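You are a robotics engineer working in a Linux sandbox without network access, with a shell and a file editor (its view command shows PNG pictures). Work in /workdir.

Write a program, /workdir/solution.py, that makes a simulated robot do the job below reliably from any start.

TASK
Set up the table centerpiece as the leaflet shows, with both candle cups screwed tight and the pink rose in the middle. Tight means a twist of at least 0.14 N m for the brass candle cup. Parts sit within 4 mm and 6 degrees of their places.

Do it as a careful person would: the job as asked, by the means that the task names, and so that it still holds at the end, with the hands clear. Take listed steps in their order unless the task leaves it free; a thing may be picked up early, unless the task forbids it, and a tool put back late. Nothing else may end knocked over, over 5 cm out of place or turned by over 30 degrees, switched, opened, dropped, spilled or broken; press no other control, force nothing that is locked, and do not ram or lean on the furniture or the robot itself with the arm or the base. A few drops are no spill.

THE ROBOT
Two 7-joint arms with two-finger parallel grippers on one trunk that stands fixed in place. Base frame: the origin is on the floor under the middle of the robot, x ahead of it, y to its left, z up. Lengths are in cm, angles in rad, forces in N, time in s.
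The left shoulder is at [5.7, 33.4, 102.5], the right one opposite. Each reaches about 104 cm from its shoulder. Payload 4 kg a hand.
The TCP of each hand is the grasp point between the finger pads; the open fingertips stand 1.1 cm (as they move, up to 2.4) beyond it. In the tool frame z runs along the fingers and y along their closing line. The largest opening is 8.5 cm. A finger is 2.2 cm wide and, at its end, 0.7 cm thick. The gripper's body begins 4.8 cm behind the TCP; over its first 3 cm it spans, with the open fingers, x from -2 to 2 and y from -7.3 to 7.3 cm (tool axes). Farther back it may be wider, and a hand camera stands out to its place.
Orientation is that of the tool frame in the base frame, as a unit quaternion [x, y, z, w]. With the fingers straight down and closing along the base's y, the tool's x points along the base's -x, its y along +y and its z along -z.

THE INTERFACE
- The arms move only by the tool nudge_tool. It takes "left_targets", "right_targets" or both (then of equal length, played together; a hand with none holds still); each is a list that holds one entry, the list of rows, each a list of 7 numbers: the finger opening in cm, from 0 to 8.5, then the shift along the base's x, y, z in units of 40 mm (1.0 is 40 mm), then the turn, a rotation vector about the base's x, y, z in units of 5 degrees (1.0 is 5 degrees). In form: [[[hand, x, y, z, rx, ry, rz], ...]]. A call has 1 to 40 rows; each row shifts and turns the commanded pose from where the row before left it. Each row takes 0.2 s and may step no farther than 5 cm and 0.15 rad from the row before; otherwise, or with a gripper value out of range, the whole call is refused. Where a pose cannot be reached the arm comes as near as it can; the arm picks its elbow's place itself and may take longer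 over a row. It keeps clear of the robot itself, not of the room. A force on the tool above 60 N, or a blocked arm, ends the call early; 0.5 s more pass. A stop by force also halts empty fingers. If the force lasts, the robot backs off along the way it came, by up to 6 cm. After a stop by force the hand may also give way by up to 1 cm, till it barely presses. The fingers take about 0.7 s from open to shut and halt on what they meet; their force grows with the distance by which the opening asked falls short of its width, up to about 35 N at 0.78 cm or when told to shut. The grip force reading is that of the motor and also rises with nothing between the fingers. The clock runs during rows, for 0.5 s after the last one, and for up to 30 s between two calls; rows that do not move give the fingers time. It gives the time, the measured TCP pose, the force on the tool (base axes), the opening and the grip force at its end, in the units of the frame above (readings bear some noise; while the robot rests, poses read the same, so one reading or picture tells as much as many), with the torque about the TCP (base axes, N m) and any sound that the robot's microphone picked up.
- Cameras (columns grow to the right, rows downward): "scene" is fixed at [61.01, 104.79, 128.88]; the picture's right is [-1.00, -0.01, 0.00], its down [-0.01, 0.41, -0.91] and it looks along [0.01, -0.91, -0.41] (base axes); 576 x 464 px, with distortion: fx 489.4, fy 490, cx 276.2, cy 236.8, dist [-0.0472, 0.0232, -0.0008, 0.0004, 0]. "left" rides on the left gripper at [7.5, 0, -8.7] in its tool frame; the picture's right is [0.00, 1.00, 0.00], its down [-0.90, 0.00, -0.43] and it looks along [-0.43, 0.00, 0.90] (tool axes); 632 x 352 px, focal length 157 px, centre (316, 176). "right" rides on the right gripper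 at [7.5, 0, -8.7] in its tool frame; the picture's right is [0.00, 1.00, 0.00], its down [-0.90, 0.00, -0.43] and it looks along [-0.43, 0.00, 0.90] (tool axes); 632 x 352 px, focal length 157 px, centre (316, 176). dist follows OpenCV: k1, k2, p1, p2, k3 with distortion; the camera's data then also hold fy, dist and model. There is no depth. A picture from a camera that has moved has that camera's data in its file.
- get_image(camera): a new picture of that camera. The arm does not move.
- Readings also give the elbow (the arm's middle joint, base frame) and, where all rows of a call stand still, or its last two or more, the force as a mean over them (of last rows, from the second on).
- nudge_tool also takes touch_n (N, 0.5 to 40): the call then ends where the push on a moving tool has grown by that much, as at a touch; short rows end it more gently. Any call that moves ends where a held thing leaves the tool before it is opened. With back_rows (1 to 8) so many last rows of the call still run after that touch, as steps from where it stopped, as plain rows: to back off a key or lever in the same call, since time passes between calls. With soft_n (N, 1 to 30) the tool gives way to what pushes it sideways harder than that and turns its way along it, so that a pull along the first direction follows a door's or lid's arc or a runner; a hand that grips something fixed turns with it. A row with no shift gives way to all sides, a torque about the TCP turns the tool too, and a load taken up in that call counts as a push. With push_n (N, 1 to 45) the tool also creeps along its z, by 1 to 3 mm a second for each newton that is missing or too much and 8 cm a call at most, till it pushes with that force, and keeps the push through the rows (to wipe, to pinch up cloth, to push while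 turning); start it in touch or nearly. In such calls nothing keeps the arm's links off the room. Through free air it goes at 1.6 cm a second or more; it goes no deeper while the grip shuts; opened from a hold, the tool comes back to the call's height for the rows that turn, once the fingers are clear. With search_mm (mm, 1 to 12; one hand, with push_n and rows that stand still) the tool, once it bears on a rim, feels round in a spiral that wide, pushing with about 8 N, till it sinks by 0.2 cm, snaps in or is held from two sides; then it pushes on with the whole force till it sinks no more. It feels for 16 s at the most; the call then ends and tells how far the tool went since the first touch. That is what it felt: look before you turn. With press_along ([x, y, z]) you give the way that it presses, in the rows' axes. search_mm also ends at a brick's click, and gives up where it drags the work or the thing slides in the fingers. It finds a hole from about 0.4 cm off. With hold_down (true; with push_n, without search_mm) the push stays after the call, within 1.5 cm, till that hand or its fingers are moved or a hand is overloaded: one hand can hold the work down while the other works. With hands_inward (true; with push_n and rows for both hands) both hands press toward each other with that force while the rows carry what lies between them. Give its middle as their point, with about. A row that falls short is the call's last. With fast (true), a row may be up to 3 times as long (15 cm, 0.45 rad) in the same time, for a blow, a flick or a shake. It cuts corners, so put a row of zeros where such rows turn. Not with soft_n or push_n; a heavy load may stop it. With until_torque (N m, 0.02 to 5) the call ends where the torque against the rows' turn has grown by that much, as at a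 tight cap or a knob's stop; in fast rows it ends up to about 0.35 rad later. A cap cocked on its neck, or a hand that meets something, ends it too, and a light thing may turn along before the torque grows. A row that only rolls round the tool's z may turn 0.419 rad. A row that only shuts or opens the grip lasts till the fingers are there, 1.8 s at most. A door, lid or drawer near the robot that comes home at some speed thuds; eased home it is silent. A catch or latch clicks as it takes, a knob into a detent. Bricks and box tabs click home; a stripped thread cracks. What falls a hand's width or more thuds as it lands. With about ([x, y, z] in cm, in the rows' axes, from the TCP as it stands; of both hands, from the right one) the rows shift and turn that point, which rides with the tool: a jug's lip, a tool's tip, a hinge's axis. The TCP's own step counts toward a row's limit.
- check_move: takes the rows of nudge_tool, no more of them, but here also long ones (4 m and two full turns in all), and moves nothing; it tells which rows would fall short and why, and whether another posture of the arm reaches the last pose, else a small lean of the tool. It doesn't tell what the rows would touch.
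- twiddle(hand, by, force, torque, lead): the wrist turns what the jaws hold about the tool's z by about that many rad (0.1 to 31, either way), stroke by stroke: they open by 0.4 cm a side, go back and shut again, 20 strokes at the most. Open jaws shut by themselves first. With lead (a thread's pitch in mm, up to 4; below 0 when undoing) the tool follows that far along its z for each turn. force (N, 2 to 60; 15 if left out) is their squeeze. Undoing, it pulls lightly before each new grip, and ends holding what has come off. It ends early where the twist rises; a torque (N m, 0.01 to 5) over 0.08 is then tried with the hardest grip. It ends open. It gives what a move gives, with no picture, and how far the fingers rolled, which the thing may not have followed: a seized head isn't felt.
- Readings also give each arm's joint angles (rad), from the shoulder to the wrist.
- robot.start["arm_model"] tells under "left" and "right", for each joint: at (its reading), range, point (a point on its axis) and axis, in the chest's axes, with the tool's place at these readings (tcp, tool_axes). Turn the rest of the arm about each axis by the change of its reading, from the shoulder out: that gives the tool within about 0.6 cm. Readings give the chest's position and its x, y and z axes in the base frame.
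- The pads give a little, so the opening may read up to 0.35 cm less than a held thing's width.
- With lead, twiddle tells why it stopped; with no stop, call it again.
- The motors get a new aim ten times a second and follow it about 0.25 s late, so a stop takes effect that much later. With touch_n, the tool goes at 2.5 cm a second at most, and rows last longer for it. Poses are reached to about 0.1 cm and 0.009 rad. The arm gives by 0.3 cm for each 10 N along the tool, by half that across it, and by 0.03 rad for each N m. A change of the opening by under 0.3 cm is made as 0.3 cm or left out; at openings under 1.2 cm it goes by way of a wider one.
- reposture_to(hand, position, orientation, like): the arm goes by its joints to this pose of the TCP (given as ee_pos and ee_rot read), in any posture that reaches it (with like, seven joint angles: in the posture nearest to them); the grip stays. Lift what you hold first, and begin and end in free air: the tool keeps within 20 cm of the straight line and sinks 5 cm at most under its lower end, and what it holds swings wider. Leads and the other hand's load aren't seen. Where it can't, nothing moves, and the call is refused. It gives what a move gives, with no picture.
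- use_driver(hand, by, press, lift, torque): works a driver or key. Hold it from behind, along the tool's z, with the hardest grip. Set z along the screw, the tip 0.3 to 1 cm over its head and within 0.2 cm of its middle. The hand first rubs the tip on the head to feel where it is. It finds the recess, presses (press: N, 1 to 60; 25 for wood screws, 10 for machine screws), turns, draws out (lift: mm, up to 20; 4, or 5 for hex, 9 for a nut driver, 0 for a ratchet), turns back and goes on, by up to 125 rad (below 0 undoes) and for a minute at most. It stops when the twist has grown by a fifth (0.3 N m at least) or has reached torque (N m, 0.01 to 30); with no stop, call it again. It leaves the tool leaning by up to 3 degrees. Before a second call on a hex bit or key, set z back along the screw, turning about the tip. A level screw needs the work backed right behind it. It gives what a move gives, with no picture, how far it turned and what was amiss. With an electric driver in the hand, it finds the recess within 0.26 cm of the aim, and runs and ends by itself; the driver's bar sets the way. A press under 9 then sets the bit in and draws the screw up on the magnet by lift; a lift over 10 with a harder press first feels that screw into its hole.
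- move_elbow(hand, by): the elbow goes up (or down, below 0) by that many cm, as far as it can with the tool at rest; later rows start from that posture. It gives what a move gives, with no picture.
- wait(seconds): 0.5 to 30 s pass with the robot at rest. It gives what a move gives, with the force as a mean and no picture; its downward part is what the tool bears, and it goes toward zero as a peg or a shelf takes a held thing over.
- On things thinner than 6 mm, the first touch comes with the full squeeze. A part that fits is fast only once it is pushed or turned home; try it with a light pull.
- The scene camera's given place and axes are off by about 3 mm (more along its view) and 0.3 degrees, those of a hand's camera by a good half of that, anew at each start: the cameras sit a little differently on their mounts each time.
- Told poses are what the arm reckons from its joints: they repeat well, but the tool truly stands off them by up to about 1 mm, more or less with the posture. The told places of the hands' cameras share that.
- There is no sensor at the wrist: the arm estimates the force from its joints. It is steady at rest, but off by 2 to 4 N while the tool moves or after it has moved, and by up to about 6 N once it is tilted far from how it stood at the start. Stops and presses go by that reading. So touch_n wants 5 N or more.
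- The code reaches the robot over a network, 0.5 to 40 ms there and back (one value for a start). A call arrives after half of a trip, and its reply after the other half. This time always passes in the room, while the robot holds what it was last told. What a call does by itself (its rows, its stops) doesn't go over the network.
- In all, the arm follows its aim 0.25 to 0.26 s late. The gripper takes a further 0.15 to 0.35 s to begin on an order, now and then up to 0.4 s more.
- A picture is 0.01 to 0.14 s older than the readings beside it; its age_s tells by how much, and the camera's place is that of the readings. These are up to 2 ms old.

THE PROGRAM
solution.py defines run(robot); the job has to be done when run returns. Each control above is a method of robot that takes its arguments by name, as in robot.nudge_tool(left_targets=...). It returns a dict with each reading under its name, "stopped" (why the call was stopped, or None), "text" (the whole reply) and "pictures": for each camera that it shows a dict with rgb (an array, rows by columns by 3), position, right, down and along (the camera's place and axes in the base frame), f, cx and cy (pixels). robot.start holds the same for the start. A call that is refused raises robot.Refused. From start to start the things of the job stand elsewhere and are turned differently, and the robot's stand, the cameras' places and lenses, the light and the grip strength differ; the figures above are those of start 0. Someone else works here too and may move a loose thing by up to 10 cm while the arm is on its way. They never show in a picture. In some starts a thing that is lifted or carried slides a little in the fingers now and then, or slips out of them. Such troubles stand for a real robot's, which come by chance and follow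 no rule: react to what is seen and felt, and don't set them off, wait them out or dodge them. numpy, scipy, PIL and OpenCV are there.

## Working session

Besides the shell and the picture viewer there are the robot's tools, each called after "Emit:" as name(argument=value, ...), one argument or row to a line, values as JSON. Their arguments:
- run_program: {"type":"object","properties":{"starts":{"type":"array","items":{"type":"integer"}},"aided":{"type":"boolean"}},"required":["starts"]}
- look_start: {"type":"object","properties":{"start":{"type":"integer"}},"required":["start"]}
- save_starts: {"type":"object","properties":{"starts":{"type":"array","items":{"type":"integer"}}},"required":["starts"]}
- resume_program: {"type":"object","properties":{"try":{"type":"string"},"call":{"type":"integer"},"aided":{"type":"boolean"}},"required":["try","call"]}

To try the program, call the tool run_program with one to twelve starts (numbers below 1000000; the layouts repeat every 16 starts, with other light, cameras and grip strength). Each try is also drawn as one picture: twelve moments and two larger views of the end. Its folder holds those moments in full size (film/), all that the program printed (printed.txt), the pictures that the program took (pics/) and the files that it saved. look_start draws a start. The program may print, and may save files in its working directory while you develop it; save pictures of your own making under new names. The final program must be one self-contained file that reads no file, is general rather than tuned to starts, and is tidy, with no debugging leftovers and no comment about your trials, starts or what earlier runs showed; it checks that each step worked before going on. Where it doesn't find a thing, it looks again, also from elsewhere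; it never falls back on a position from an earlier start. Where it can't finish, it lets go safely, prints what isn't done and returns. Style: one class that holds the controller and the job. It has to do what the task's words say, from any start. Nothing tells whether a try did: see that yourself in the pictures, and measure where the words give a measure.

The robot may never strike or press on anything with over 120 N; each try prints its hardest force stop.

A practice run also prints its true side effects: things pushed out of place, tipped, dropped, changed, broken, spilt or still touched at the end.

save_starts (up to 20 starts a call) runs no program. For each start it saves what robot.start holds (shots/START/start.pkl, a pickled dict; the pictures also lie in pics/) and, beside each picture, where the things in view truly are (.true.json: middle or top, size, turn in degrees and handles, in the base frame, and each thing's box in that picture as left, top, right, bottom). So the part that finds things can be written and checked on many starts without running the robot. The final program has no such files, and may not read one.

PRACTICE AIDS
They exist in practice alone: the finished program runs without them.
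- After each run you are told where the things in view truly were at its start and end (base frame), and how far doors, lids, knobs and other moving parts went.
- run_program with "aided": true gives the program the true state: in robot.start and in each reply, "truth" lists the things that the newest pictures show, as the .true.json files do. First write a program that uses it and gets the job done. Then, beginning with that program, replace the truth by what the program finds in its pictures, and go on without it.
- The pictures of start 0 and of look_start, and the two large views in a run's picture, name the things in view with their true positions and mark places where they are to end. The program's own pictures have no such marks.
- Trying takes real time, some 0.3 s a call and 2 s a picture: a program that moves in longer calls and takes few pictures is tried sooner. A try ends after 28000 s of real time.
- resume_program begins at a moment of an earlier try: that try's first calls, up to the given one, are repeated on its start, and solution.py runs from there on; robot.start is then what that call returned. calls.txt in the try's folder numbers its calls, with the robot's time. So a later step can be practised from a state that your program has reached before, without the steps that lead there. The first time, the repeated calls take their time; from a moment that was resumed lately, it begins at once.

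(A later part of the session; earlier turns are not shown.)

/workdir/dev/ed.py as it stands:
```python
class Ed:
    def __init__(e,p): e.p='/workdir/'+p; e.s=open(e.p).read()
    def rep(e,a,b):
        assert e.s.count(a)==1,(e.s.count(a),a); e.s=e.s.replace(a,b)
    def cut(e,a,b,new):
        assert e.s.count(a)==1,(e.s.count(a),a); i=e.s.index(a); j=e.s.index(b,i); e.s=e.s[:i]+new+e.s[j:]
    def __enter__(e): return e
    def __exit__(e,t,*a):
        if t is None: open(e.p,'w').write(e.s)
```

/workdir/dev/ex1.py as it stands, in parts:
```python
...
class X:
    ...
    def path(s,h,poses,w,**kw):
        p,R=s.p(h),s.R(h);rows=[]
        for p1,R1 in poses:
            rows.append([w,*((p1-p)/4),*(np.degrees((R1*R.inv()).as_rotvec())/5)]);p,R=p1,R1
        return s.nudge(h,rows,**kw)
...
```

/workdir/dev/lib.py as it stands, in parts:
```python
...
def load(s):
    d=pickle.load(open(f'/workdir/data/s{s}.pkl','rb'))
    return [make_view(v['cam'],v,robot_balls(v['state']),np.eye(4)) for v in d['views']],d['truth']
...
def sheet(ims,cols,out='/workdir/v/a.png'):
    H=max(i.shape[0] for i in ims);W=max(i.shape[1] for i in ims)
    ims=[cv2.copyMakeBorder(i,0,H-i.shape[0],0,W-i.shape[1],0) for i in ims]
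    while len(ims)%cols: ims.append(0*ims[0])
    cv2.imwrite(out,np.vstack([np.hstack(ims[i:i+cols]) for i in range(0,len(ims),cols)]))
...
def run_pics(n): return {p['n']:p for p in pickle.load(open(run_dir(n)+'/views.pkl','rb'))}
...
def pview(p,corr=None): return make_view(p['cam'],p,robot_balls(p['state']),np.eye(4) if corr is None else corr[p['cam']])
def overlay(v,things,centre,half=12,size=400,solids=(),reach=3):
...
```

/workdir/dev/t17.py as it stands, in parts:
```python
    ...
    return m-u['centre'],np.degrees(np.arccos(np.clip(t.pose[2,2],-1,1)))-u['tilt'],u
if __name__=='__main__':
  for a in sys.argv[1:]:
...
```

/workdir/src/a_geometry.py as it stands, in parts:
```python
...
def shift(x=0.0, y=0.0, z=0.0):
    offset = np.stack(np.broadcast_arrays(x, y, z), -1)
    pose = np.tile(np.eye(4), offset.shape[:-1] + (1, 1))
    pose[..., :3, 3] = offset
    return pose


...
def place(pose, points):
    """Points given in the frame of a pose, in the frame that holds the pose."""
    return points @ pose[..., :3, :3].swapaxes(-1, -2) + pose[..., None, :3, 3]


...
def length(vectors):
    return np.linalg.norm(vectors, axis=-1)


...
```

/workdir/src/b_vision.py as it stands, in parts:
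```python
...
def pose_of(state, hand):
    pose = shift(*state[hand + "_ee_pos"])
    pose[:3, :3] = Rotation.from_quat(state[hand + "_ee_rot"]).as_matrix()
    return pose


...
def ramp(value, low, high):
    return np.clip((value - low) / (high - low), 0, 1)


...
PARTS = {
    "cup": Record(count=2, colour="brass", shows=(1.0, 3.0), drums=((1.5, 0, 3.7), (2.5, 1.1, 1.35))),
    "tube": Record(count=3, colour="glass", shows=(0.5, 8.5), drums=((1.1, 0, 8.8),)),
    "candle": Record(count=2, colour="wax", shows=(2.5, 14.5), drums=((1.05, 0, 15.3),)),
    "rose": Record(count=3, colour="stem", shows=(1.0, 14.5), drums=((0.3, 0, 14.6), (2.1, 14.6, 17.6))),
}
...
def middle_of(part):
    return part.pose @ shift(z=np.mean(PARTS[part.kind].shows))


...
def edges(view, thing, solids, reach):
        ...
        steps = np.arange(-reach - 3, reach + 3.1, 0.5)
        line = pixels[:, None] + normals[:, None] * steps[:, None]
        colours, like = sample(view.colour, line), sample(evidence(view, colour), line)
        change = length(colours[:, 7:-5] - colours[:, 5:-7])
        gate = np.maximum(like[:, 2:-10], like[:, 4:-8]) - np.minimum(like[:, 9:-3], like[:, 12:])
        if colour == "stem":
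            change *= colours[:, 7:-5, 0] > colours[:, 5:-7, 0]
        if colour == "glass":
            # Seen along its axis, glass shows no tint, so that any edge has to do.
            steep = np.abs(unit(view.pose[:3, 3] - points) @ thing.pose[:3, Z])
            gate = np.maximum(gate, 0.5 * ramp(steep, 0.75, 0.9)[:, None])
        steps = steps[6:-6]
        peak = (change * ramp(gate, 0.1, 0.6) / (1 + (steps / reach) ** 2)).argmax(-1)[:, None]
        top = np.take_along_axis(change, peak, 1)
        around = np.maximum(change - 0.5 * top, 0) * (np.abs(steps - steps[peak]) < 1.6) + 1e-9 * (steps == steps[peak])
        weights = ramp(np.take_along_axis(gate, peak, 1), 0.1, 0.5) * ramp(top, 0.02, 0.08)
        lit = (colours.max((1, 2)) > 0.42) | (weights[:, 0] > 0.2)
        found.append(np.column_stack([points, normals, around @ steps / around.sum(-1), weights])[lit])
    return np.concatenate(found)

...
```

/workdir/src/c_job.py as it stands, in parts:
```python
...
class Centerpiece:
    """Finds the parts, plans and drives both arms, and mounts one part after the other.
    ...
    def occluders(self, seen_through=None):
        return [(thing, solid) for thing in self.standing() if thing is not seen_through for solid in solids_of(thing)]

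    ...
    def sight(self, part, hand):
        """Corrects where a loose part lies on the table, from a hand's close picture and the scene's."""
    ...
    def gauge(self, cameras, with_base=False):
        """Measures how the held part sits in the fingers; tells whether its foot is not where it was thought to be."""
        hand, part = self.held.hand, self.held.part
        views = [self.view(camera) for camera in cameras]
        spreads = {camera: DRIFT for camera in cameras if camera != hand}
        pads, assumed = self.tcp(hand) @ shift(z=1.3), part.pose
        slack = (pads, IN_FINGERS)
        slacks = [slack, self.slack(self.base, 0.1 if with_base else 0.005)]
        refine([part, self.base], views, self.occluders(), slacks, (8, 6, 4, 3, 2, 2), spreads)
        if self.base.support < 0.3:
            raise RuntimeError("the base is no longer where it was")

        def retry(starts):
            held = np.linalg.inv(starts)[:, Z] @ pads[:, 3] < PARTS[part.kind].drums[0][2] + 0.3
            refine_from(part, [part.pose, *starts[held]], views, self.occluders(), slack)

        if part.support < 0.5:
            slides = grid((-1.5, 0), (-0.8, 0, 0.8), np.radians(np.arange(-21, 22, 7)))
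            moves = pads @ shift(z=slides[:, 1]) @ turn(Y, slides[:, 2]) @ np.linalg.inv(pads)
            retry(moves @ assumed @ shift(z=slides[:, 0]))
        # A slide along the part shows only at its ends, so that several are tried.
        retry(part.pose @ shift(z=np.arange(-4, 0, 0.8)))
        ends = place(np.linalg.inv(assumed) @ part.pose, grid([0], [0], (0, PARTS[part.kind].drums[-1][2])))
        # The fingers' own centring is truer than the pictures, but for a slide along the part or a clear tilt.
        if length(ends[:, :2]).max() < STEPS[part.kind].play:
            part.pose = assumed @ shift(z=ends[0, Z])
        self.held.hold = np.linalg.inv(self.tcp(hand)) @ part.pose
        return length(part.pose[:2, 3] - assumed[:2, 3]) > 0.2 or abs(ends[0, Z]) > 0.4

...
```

View /workdir/v/a.png

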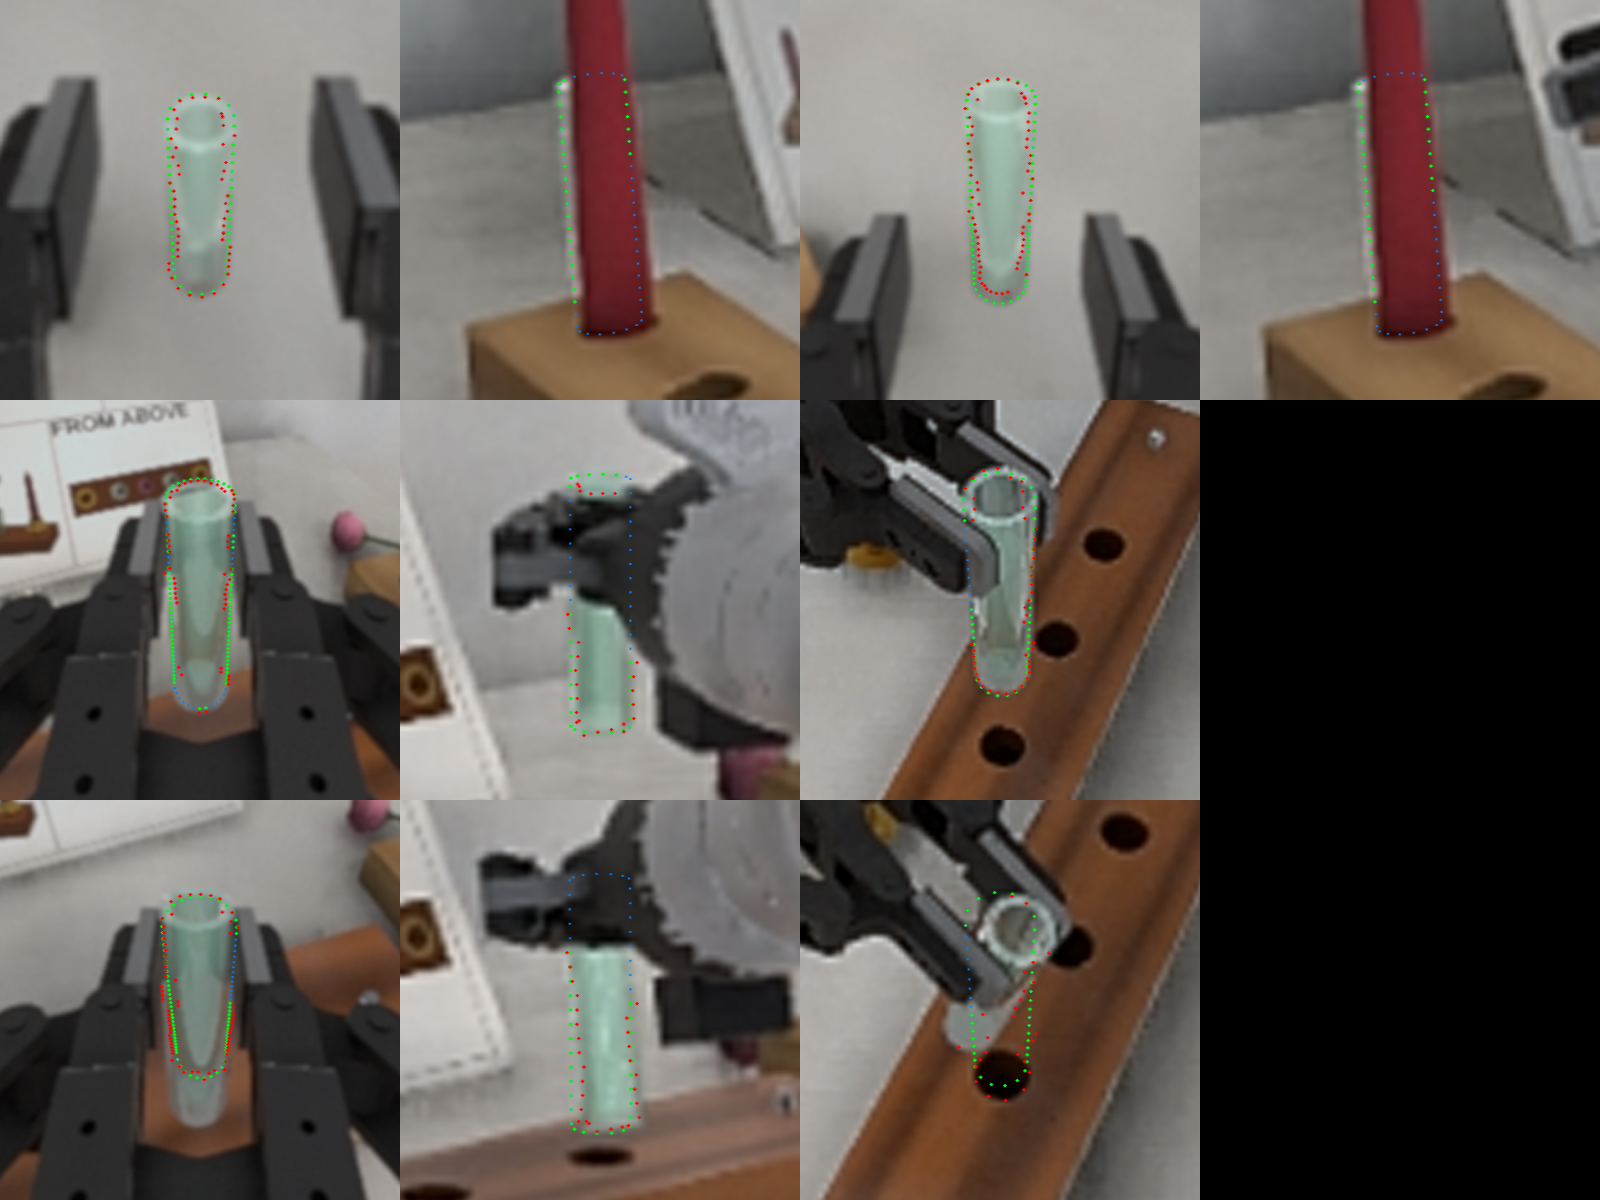

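```bash
cd /workdir/dev; grep -l 'gauge' *.py | tr '\n' ' '; ls ../runs | sed 's/_start.*//' | uniq -c | tail -22 | tr '\n' ' '; df -h /workdir | tail -1; du -sh ../runs
```

```text
ex3.py ex5.py gst.py t12.py t14.py t15.py t16.py t18.py trace.py       1 030      10 031       1 032       1 033       1 034       1 035      12 036       1 037       1 038      10 039      12 040       2 041       1 042       1 043       1 044       1 045       1 046       1 047       1 048      12 049       2 050       9 051 /dev/vda        252G   21G   62G  25% /
18G	../runs
```

```bash
cd /workdir/dev; cat > mkset.py <<'E'
# extracts every sight/gauge/sits of given runs into small replay files
from lib import *
import re
os.makedirs('/workdir/data/ev',exist_ok=True)
for r in sorted(sum([glob.glob('/workdir/runs/%s_*'%a) for a in sys.argv[1:]],[])):
    name=os.path.basename(r)
    if not os.path.exists(r+'/views.pkl'): continue
    P=run_pics(name);lines=open(r+'/log.txt').read().split('\n');out=[]
    for i,l in enumerate(lines):
        m=re.match(r'\s*[\d.]+ #(\d+)\s+> (sight|gauge)',l)
        if not m: continue
        call=int(m[1]);ns=[]
        for k in lines[i+1:]:
            q=re.search(r' pic (\d+) ',k)
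            if not q: break
            ns.append(int(q[1]))
        e=re.search(r'(cup|tube|candle|rose)@\[([^\]]*)\]',k)
        if not e or not os.path.exists(r+'/snap%04d.pkl'%call) or not P[ns[0]].get('truth'): continue
        S=pickle.load(open(r+'/snap%04d.pkl'%call,'rb'))
        out.append(dict(run=name,call=call,what=m[2],kind=e[1],at=np.array(e[2].split(),float),S=S,pics=[P[n] for n in ns],line=k))
    for kind in PARTS: pickle.dump([o for o in out if o['kind']==kind],open('/workdir/data/ev/%s_%s.pkl'%(kind,name),'wb'))
    print(name,len(out),end='; ')
E
python mkset.py 039 040 049 050 051; du -sh ../data/ev
cat > ev.py <<'E'
# replays sight/gauge events of a kind; prints error statistics
from lib import *
import copy as cp
NAMES={'cup':'cup','tube':'tube','candle':'taper','rose':'silk'};MID={'cup':1.85,'tube':4.4,'candle':7.5,'rose':8.8}
class Rep:
    Refused=KeyError
    def __init__(s,st,pics): s.start=st;s.pics=pics
    def get_image(s,camera): return dict(pictures={camera:[p for p in s.pics if p['cam']==camera][0]})
def replay(e):
    S=cp.deepcopy(e['S']);c=Centerpiece(Rep(S['state'],e['pics']))
    c.furnishings,c.loose,c.mounted,c.held,c.corrections,c.opening=[S[x] for x in('F','loose','mounted','held','corr','opening')];c.table=S['table']
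    cams=[p['cam'] for p in e['pics']];fail=False
    mid=lambda t:place(t.pose,np.array([[0,0,MID[t.kind]]]))[0]
    t=c.held.part if e['what']=='gauge' else min([p for p in c.loose if p.kind==e['kind']],key=lambda p:length(mid(p)-e['at']))
    T=[u for p in e['pics'] for u in p['truth'] or [] if NAMES[t.kind] in u['name']]
    if not T: return None
    u=min(T,key=lambda u:length(mid(t)-u['centre']))
    def err():
        tilt=np.degrees(np.arccos(np.clip(t.pose[2,2],-1,1)));a=u.get('tilt',0)
        return np.r_[mid(t)-u['centre'],min(abs(tilt-a),abs(180-tilt-a))]
    e0=err()
    try: c.gauge(cams) if e['what']=='gauge' else c.sight(t,cams[0])
    except RuntimeError: fail=True
    return Record(e0=e0,e=err(),sup=t.support,fail=fail,c=c,t=t)
if __name__=='__main__':
    kind,what,part=sys.argv[1],sys.argv[2],int(sys.argv[3]);R=[]
    for f in sorted(glob.glob('/workdir/data/ev/%s_*'%kind))[part::2]:
        for e in pickle.load(open(f,'rb')):
            if e['what']!=what: continue
            r=replay(e)
            if r: R.append((e['run'],e['call'],r.e0,r.e,r.sup,r.fail))
    pickle.dump(R,open('/tmp/ev%d.pkl'%part,'wb'))
E
cat > ev.sh <<'E'
cd /workdir/dev; export OMP_NUM_THREADS=1 OPENBLAS_NUM_THREADS=1; python ev.py $1 $2 0 & python ev.py $1 $2 1; wait
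python - <<'F'
import pickle,numpy as np
np.set_printoptions(precision=2,suppress=True,linewidth=170)
R=sum([pickle.load(open('/tmp/ev%d.pkl'%i,'rb')) for i in(0,1)],[])
R=[r for r in R if np.linalg.norm(r[2][:3])<2]
E=np.array([r[3] for r in R]);d=np.hypot(E[:,0],E[:,1]);sup=np.array([r[4] for r in R])
print(len(R),'xy',np.percentile(d,[50,90,99]),'z',np.percentile(abs(E[:,2]),[50,90,99]),'tilt',np.percentile(E[:,3],[50,90,99]),'sup',np.percentile(sup,[0,1,10,50]),'fails',sum(r[5] for r in R))
bad=d+abs(E[:,2])/2+E[:,3]/13
for i in np.argsort(-bad)[:10]: print(R[i][0],R[i][1],R[i][2],R[i][3],'%.2f'%R[i][4],R[i][5])
for i in np.argsort(sup)[:4]: print('low',R[i][0],R[i][1],R[i][3],'%.2f'%R[i][4],R[i][5])
F
E
time sh ev.sh tube gauge; sh ev.sh tube sight
```

```text
039_start32 48; 039_start33 121; 039_start35 44; 039_start37 348; 039_start40 53; 039_start43 21; 039_start46 48; 040_start100 0; 040_start101 0; 040_start102 0; 040_start103 0; 040_start104 0; 040_start105 0; 040_start106 0; 040_start107 0; 040_start108 0; 040_start109 0; 040_start110 0; 040_start111 0; 049_start100 53; 049_start101 44; 049_start102 41; 049_start103 45; 049_start104 44; 049_start105 42; 049_start106 44; 049_start107 40; 049_start108 43; 049_start109 40; 049_start110 41; 049_start111 104; 050_start100 12; 050_start101 14; 051_start102 18; 051_start103 11; 051_start104 14; 051_start105 21; 051_start106 19; 051_start107 11; 051_start108 27; 051_start109 19; 051_start110 12; 2.4G	../data/ev
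195 xy [0.1  0.27 0.97] z [0.11 0.33 0.76] tilt [ 0.53  2.51 19.88] sup [0.47 0.5  0.58 0.72] fails 0
051_start109 212 [ 0.18 -0.98 -0.16 20.71] [ 0.18 -0.98 -0.22 20.71] 0.59 False
051_start109 191 [ 0.24 -0.94 -0.18 19.89] [ 0.24 -0.94 -0.27 19.89] 0.60 False
051_start109 198 [ 0.16 -0.93 -0.31 19.77] [ 0.16 -0.93 -0.28 19.77] 0.59 False
051_start109 205 [ 0.25 -0.95 -0.23 19.77] [ 0.25 -0.95 -0.2  19.77] 0.57 False
051_start109 184 [ 0.12 -0.9  -0.34 19.88] [ 0.12 -0.9  -0.22 19.88] 0.57 False
051_start109 173 [ 0.19 -0.79 -0.26 17.52] [ 0.19 -0.79 -0.2  17.52] 0.58 False
051_start109 166 [ 0.22 -0.75 -0.18 17.75] [ 0.22 -0.75 -0.22 17.75] 0.59 False
051_start109 180 [ 0.14 -0.71 -0.14 17.84] [ 0.15 -0.89 -0.22 16.12] 0.59 False
051_start109 162 [ 0.15 -0.55 -0.1  16.76] [ 0.18 -0.78 -0.15 15.35] 0.52 False
051_start109 155 [ 0.16 -0.57 -0.16 16.87] [ 0.16 -0.57 -0.08 16.87] 0.52 False
low 051_start104 180 [ 0.04 -0.03 -0.09  0.78] 0.47 False
low 051_start104 185 [-0.01  0.03 -0.14  0.74] 0.50 False
low 051_start107 171 [ 0.06 -0.11 -0.16  0.33] 0.50 False
low 051_start109 162 [ 0.18 -0.78 -0.15 15.35] 0.52 False
217 xy [0.1  0.19 0.42] z [0.01 0.05 0.24] tilt [0.05 0.4  2.72] sup [0.35 0.4  0.6  0.76] fails 1
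051_start108 313 [0.21 0.29 0.19 8.54] [0.3  0.37 0.19 8.53] 0.91 False
051_start108 310 [0.   0.15 0.19 8.54] [0.21 0.29 0.19 8.54] 0.78 False
050_start100 168 [ 0.02  0.35 -0.46  2.72] [ 0.08  0.42 -0.45  2.72] 0.80 False
050_start100 171 [ 0.08  0.42 -0.45  2.72] [ 0.13  0.37 -0.46  2.72] 0.73 False
051_start108 228 [0.22 0.33 0.27 0.39] [0.21 0.33 0.24 0.39] 0.71 False
049_start111 388 [ 0.34 -0.15 -0.01  0.06] [ 0.41 -0.25 -0.01  0.06] 0.66 False
051_start108 170 [0.08 0.21 0.15 1.62] [0.12 0.24 0.15 1.6 ] 0.71 False
051_start108 231 [0.21 0.33 0.24 0.39] [0.16 0.28 0.21 0.39] 0.66 False
051_start108 167 [0.04 0.25 0.17 1.63] [0.08 0.21 0.15 1.62] 0.79 False
049_start111 385 [ 0.2  -0.05 -0.01  0.06] [ 0.34 -0.15 -0.01  0.06] 0.60 False
low 051_start109 87 [ 0.   -0.01  0.01  0.03] 0.35 True
low 051_start107 149 [ 0.01  0.01 -0.07  0.42] 0.40 False
low 051_start104 106 [-0.03  0.01  0.    0.06] 0.40 False
low 051_start109 84 [ 0.   -0.01  0.01  0.03] 0.40 False
real	0m49.621s
user	1m26.383s
sys	0m4.365s
```

```bash
cd /workdir/dev; cp ../src/b_vision.py /tmp/b0.py
try(){ python - "$1" <<'E'
import sys
s=open('/tmp/b0.py').read()
a='            gate = np.maximum(gate, 0.5 * ramp(steep, 0.75, 0.9)[:, None])\n'
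assert a in s
open('/workdir/src/b_vision.py','w').write(s.replace(a,''.join('            '+l+'\n' for l in sys.argv[1].split(';'))))
E
echo "== $1"; sh ev.sh tube gauge | grep -v '^low' | awk 'NR==1||NR==2||NR==11'; sh ev.sh tube sight | head -1; }
try 'gate = np.maximum(gate, 0.5 * ramp(steep, 0.5, 0.7)[:, None])'
try 'gate = np.maximum(gate, 0.5)'
try 'bare = (1 - np.sqrt(1 - (0.45 ** 2 / (1 - steep ** 2)).clip(0, 1))) * view.lens[0, 0] / local(view.pose, points)[:, Z];gate = np.maximum(gate, 0.5 * ramp(bare, 0.8, 1.6)[:, None])'
try 'bare = (1 - np.sqrt(1 - (0.45 ** 2 / (1 - steep ** 2)).clip(0, 1))) * view.lens[0, 0] / local(view.pose, points)[:, Z];gate = gate + (0.5 - gate) * ramp(bare, 0.8, 1.6)[:, None]'
try 'bare = (1 - np.sqrt(1 - (0.45 ** 2 / (1 - steep ** 2)).clip(0, 1))) * view.lens[0, 0] / local(view.pose, points)[:, Z];gate = gate + (0.6 - 0.5 * like[:, 9:-3] - gate) * ramp(bare, 0.8, 1.6)[:, None]'
cp /tmp/b0.py ../src/b_vision.py
```

```text
== gate = np.maximum(gate, 0.5 * ramp(steep, 0.5, 0.7)[:, None])
195 xy [0.09 0.26 0.98] z [0.11 0.31 0.41] tilt [ 0.49  1.9  19.88] sup [0.65 0.65 0.73 0.82] fails 0
051_start109 212 [ 0.18 -0.98 -0.16 20.71] [ 0.18 -0.98 -0.33 20.71] 0.65 False
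051_start109 155 [ 0.16 -0.57 -0.16 16.87] [ 0.03 -0.3  -0.1  10.43] 0.69 False
217 xy [0.1  0.19 0.43] z [0.01 0.05 0.24] tilt [0.05 0.4  2.72] sup [0.39 0.45 0.65 0.79] fails 0
== gate = np.maximum(gate, 0.5)
195 xy [0.09 0.26 0.98] z [0.08 0.24 1.11] tilt [ 0.49  1.9  19.88] sup [0.65 0.67 0.81 0.88] fails 0
051_start109 212 [ 0.18 -0.98 -0.16 20.71] [ 0.18 -0.98 -1.42 20.71] 0.68 False
051_start109 155 [ 0.16 -0.57 -0.16 16.87] [ 0.02 -0.28 -0.12  9.9 ] 0.70 False
217 xy [0.1  0.19 0.43] z [0.01 0.05 0.24] tilt [0.05 0.4  2.72] sup [0.44 0.54 0.74 0.85] fails 0
== bare = (1 - np.sqrt(1 - (0.45 ** 2 / (1 - steep ** 2)).clip(0, 1))) * view.lens[0, 0] / local(view.pose, points)[:, Z];gate = np.maximum(gate, 0.5 * ramp(bare, 0.8, 1.6)[:, None])
195 xy [0.09 0.26 0.98] z [0.09 0.27 0.37] tilt [ 0.49  1.9  19.88] sup [0.65 0.65 0.72 0.82] fails 0
051_start109 212 [ 0.18 -0.98 -0.16 20.71] [ 0.18 -0.98 -0.33 20.71] 0.65 False
051_start109 155 [ 0.16 -0.57 -0.16 16.87] [ 0.03 -0.3  -0.1  10.43] 0.69 False
217 xy [0.1  0.19 0.43] z [0.01 0.05 0.24] tilt [0.05 0.4  2.72] sup [0.4  0.45 0.67 0.79] fails 0
== bare = (1 - np.sqrt(1 - (0.45 ** 2 / (1 - steep ** 2)).clip(0, 1))) * view.lens[0, 0] / local(view.pose, points)[:, Z];gate = gate + (0.5 - gate) * ramp(bare, 0.8, 1.6)[:, None]
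195 xy [0.09 0.26 1.  ] z [0.09 0.26 0.37] tilt [ 0.54  1.9  19.88] sup [0.63 0.65 0.72 0.82] fails 0
051_start109 166 [ 0.22 -0.75 -0.18 17.75] [ 0.24 -1.   -1.05 16.89] 0.63 False
051_start109 155 [ 0.16 -0.57 -0.16 16.87] [ 0.01 -0.26 -0.1   9.6 ] 0.68 False
217 xy [0.1  0.19 0.43] z [0.01 0.05 0.24] tilt [0.05 0.4  2.72] sup [0.39 0.46 0.67 0.8 ] fails 0
== bare = (1 - np.sqrt(1 - (0.45 ** 2 / (1 - steep ** 2)).clip(0, 1))) * view.lens[0, 0] / local(view.pose, points)[:, Z];gate = gate + (0.6 - 0.5 * like[:, 9:-3] - gate) * ramp(bare, 0.8, 1.6)[:, None]
195 xy [0.09 0.25 0.98] z [0.09 0.27 0.37] tilt [ 0.47  1.9  19.88] sup [0.64 0.66 0.73 0.83] fails 0
051_start109 212 [ 0.18 -0.98 -0.16 20.71] [ 0.18 -0.98 -0.32 20.71] 0.64 False
051_start109 162 [ 0.15 -0.55 -0.1  16.76] [-0.   -0.2  -0.09  8.01] 0.72 False
217 xy [0.1  0.19 0.42] z [0.01 0.05 0.24] tilt [0.05 0.41 2.72] sup [0.41 0.46 0.69 0.81] fails 0
```

```bash
cd /workdir/dev; python - <<'E'
from ed import Ed
with Ed('src/b_vision.py') as e:
    e.rep("""            # Seen along its axis, glass shows no tint, so that any edge has to do.
""","""            # Seen at a slant, glass shows no tint at its outline, so that any edge has to do.
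""")
    e.rep("ramp(steep, 0.75, 0.9)","ramp(steep, 0.5, 0.7)")
E
sh ev.sh tube gauge; sed -i 's/if part.support < 0.5:/if part.support < 0.75:/' ../src/c_job.py; time sh ev.sh tube gauge
```

```text
195 xy [0.09 0.26 0.98] z [0.11 0.31 0.41] tilt [ 0.49  1.9  19.88] sup [0.65 0.65 0.73 0.82] fails 0
051_start109 212 [ 0.18 -0.98 -0.16 20.71] [ 0.18 -0.98 -0.33 20.71] 0.65 False
051_start109 191 [ 0.24 -0.94 -0.18 19.89] [ 0.24 -0.94 -0.35 19.89] 0.69 False
051_start109 198 [ 0.16 -0.93 -0.31 19.77] [ 0.16 -0.93 -0.38 19.77] 0.72 False
051_start109 205 [ 0.25 -0.95 -0.23 19.77] [ 0.25 -0.95 -0.28 19.77] 0.67 False
051_start109 184 [ 0.12 -0.9  -0.34 19.88] [ 0.12 -0.9  -0.29 19.88] 0.66 False
051_start109 180 [ 0.14 -0.71 -0.14 17.84] [ 0.19 -0.97 -0.31 16.39] 0.70 False
051_start109 166 [ 0.22 -0.75 -0.18 17.75] [ 0.22 -0.75 -0.36 17.75] 0.65 False
051_start109 173 [ 0.19 -0.79 -0.26 17.52] [ 0.19 -0.79 -0.31 17.52] 0.65 False
051_start109 162 [ 0.15 -0.55 -0.1  16.76] [ 0.15 -0.55 -0.14 16.76] 0.66 False
051_start109 155 [ 0.16 -0.57 -0.16 16.87] [ 0.03 -0.3  -0.1  10.43] 0.69 False
low 051_start109 166 [ 0.22 -0.75 -0.36 17.75] 0.65 False
low 049_start101 195 [ 0.03  0.05 -0.15  0.46] 0.65 False
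low 051_start109 173 [ 0.19 -0.79 -0.31 17.52] 0.65 False
low 051_start109 212 [ 0.18 -0.98 -0.33 20.71] 0.65 False
195 xy [0.09 0.25 0.79] z [0.1  0.3  0.38] tilt [ 0.48  1.69 16.28] sup [0.64 0.67 0.75 0.82] fails 0
051_start109 198 [ 0.16 -0.93 -0.31 19.77] [ 0.16 -0.93 -0.4  19.77] 0.72 False
051_start109 180 [ 0.14 -0.71 -0.14 17.84] [ 0.22 -1.   -0.28 15.28] 0.72 False
051_start109 191 [ 0.24 -0.94 -0.18 19.89] [ 0.11 -0.78 -0.36 15.65] 0.64 False
051_start109 184 [ 0.12 -0.9  -0.34 19.88] [-0.03 -0.68 -0.19 17.46] 0.67 False
051_start109 212 [ 0.18 -0.98 -0.16 20.71] [ 0.01 -0.76 -0.21 16.2 ] 0.70 False
051_start109 205 [ 0.25 -0.95 -0.23 19.77] [ 0.05 -0.66 -0.25 15.09] 0.69 False
049_start111 531 [ 0.23 -0.32  0.18  2.59] [ 0.23 -0.32  0.19  2.59] 0.84 False
049_start111 517 [ 0.14 -0.25 -0.11  2.76] [ 0.14 -0.25  0.2   2.76] 0.87 False
049_start111 510 [ 0.1  -0.32  0.02  2.69] [ 0.1  -0.32 -0.08  2.69] 0.87 False
051_start103 187 [-0.01 -0.08 -0.24  0.77] [-0.01 -0.08 -0.88  0.77] 0.71 False
low 051_start109 191 [ 0.11 -0.78 -0.36 15.65] 0.64 False
low 051_start109 184 [-0.03 -0.68 -0.19 17.46] 0.67 False
low 051_start109 162 [-0.07  0.04 -0.1   1.57] 0.67 False
low 051_start109 205 [ 0.05 -0.66 -0.25 15.09] 0.69 False
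real	1m9.449s
user	1m51.912s
sys	0m4.533s
```

```bash
cd /workdir/dev; cat > t37.py <<'E'
from ev import *
E=pickle.load(open('/workdir/data/ev/tube_051_start109.pkl','rb'))
first=[e for e in E if e['call']==150][0];r=replay(first);print(r.e,r.sup);hold=first['S']['held'].hold
ims=[]
for call in(198,184):
    e=[e for e in E if e['call']==call][0];r=replay(e);print(r.e,r.sup,r.t.matched)
    vs=[pview(p,r.c.corrections) for p in e['pics']];sol=[s for o,s in r.c.occluders()]
    ims+=[overlay(v,[r.t],middle_of(r.t)[:3,3],7,330,sol,2) for v in vs]
    e['S']['held'].hold=hold;e['S']['held'].part.pose=pose_of(e['S']['state'],e['S']['held'].hand)@hold
    r=replay(e);print(r.e0,r.e,r.sup,r.t.matched)
    ims+=[overlay(v,[r.t],middle_of(r.t)[:3,3],7,330,sol,2) for v in vs]
sheet(ims,3)
E
python t37.py
```

```text
[ 0.03 -0.07 -0.06  0.75] 0.7147120682794418
[ 0.16 -0.93 -0.4  19.77] 0.7189169679842298 90.58353796601295
[-0.03 -0.05 -0.04  0.21] [-0.05  0.01 -0.22  0.21] 0.7769702934309175 107.22190049346662
[-0.03 -0.68 -0.19 17.46] 0.6659391698967508 79.24676121771336
[ 0.04 -0.02 -0.03  0.33] [-0.17  0.41  0.32  4.22] 0.8417656609863376 117.84719253808727
```

View /workdir/v/a.png

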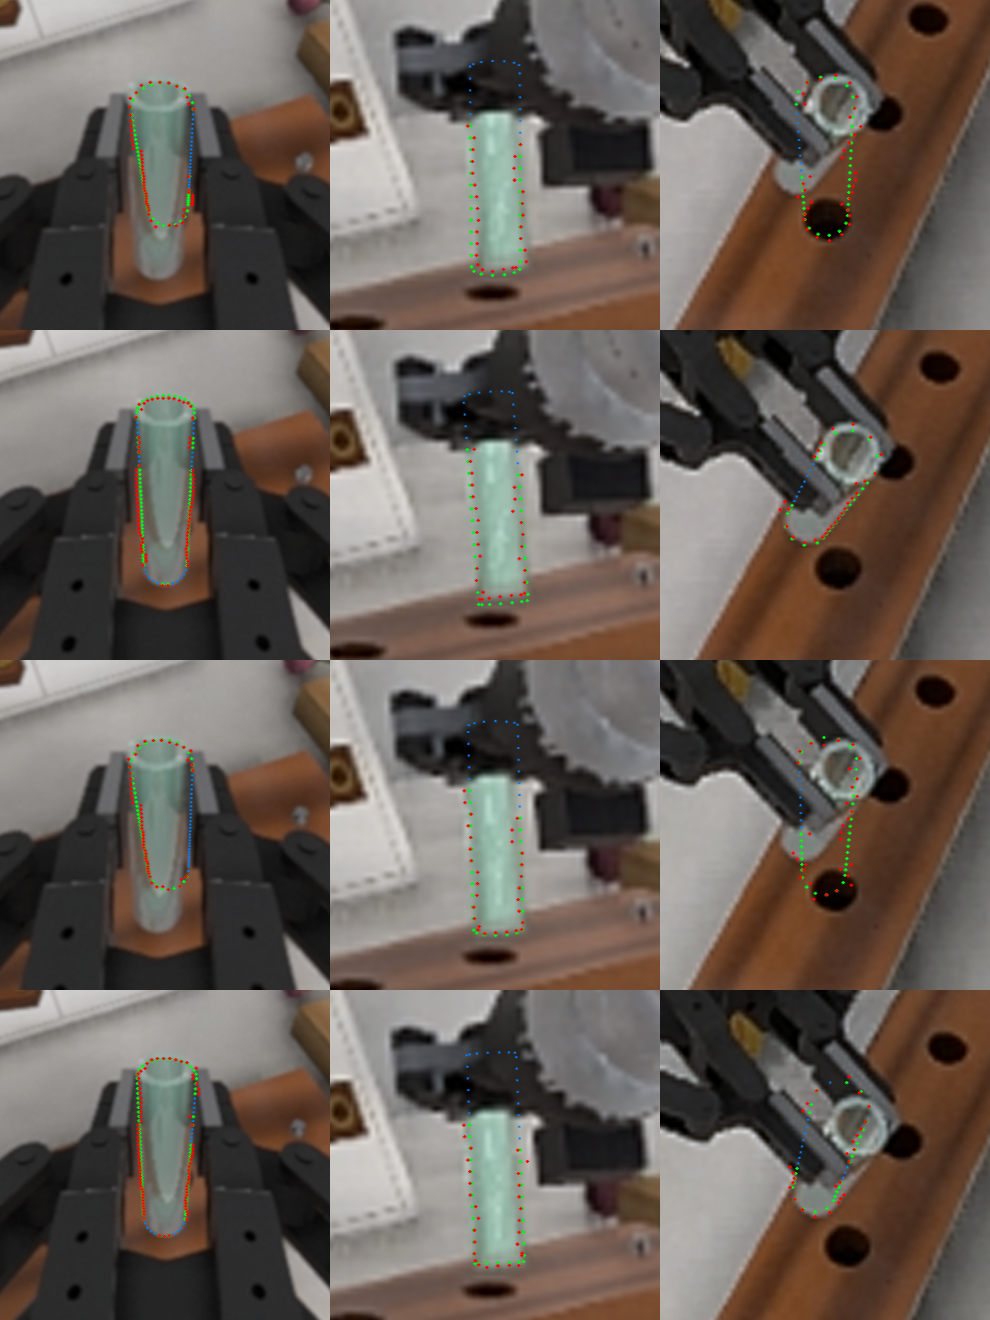

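```bash
cd /workdir/dev; sed -i 's/if part.support < 0.75:/if part.support < 0.5:/' ../src/c_job.py
cat > t38.py <<'E'
from ev import *
rng=np.random.default_rng(0);R=[]
for f in sorted(glob.glob('/workdir/data/ev/tube_*')):
    for e in pickle.load(open(f,'rb')):
        if e['what']!='sight': continue
        t=min([p for p in e['S']['loose'] if p.kind=='tube'],key=lambda p:length(place(p.pose,np.array([[0,0,4.4]]))[0]-e['at']))
        a=rng.uniform(0,7);d=rng.uniform(2,8);m=shift(d*np.cos(a),d*np.sin(a),0);t.pose=m@t.pose;e['at']=e['at']+m[:3,3]
        r=replay(e)
        if r and length(r.e[:2])>1: R.append((r.sup,d,t.pose[2,2]))
R=np.array(R);print(len(R),np.percentile(R[:,0],[50,90,97,100]),(R[:,0]>.35).mean(),(R[:,0]>.42).mean());print(R[np.argsort(-R[:,0])[:8]].T)
E
python t38.py; cp ../src/b_vision.py /tmp/b1.py; cp /tmp/b0.py ../src/b_vision.py; python t38.py; cp /tmp/b1.py ../src/b_vision.py
```

```text
218 [0.08 0.25 0.41 0.46] 0.05504587155963303 0.022935779816513763
[[ 0.46  0.45  0.45  0.45  0.43  0.42  0.42  0.4 ]
 [ 4.58  2.31  2.44  3.43  2.42  4.83  2.11  2.52]
 [ 1.    1.    1.    0.    1.   -0.01  1.    0.15]]
218 [0.04 0.19 0.33 0.46] 0.027522935779816515 0.013761467889908258
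[[0.46 0.45 0.44 0.38 0.38 0.36 0.34 0.31]
 [4.58 2.31 3.43 3.07 3.   3.05 2.42 3.17]
 [1.   1.   0.   0.01 1.   1.   1.   1.  ]]
```

```bash
cd /workdir/dev; for k in cup candle rose; do echo $k; sh ev.sh $k sight | awk 'NR<=4||NR>11'; done
```

```text
cup
96 xy [0.08 0.17 0.27] z [0.07 0.09 0.24] tilt [ 0.02 31.61 43.59] sup [0.18 0.38 0.52 0.91] fails 1
039_start35 976 [ 0.92  0.05  0.63 64.81] [ 0.92  0.05  0.63 64.81] 0.18 True
039_start35 467 [ 0.03  0.04  0.22 42.47] [ 0.06 -0.01  0.21 42.47] 0.43 False
039_start35 464 [-0.08 -0.02  0.22 42.47] [ 0.03  0.04  0.22 42.47] 0.41 False
low 039_start35 976 [ 0.92  0.05  0.63 64.81] 0.18 True
low 039_start35 289 [ 0.01 -0.05  0.21 37.5 ] 0.39 False
low 039_start35 464 [ 0.03  0.04  0.22 42.47] 0.41 False
low 039_start35 286 [-0.08  0.01  0.21 37.5 ] 0.43 False
candle
160 xy [0.15 0.27 0.34] z [0.03 0.18 1.86] tilt [0.08 0.37 0.7 ] sup [0.74 0.75 0.8  0.89] fails 0
039_start37 1291 [0.21 0.18 1.86 0.03] [0.16 0.11 1.86 0.02] 0.75 False
039_start37 1297 [0.1  0.11 1.86 0.02] [0.15 0.11 1.86 0.02] 0.76 False
039_start37 1294 [0.16 0.11 1.86 0.02] [0.1  0.11 1.86 0.02] 0.74 False
low 039_start37 1294 [0.1  0.11 1.86 0.02] 0.74 False
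low 039_start37 1291 [0.16 0.11 1.86 0.02] 0.75 False
low 049_start108 350 [ 0.   -0.1  -0.    0.03] 0.75 False
low 039_start37 898 [0.1  0.12 0.01 0.05] 0.76 False
rose
234 xy [0.08 0.21 0.5 ] z [0.03 0.08 0.28] tilt [0.17 0.59 0.84] sup [0.05 0.19 0.74 0.88] fails 11
039_start37 547 [ 0.8  -1.36  0.11  0.39] [ 0.8  -1.36  0.11  0.39] 0.05 True
039_start33 854 [ 0.52 -0.69  0.09  0.58] [ 0.52 -0.69  0.09  0.58] 0.25 True
039_start33 1040 [ 0.33 -0.45  0.05  0.87] [ 0.33 -0.45  0.05  0.87] 0.27 True
low 039_start37 547 [ 0.8  -1.36  0.11  0.39] 0.05 True
low 039_start33 392 [ 0.07 -0.16  0.08  0.41] 0.18 True
low 039_start37 843 [ 0.19 -0.2   0.09  0.27] 0.19 True
low 039_start33 959 [ 0.23 -0.19  0.28  0.67] 0.19 True
```

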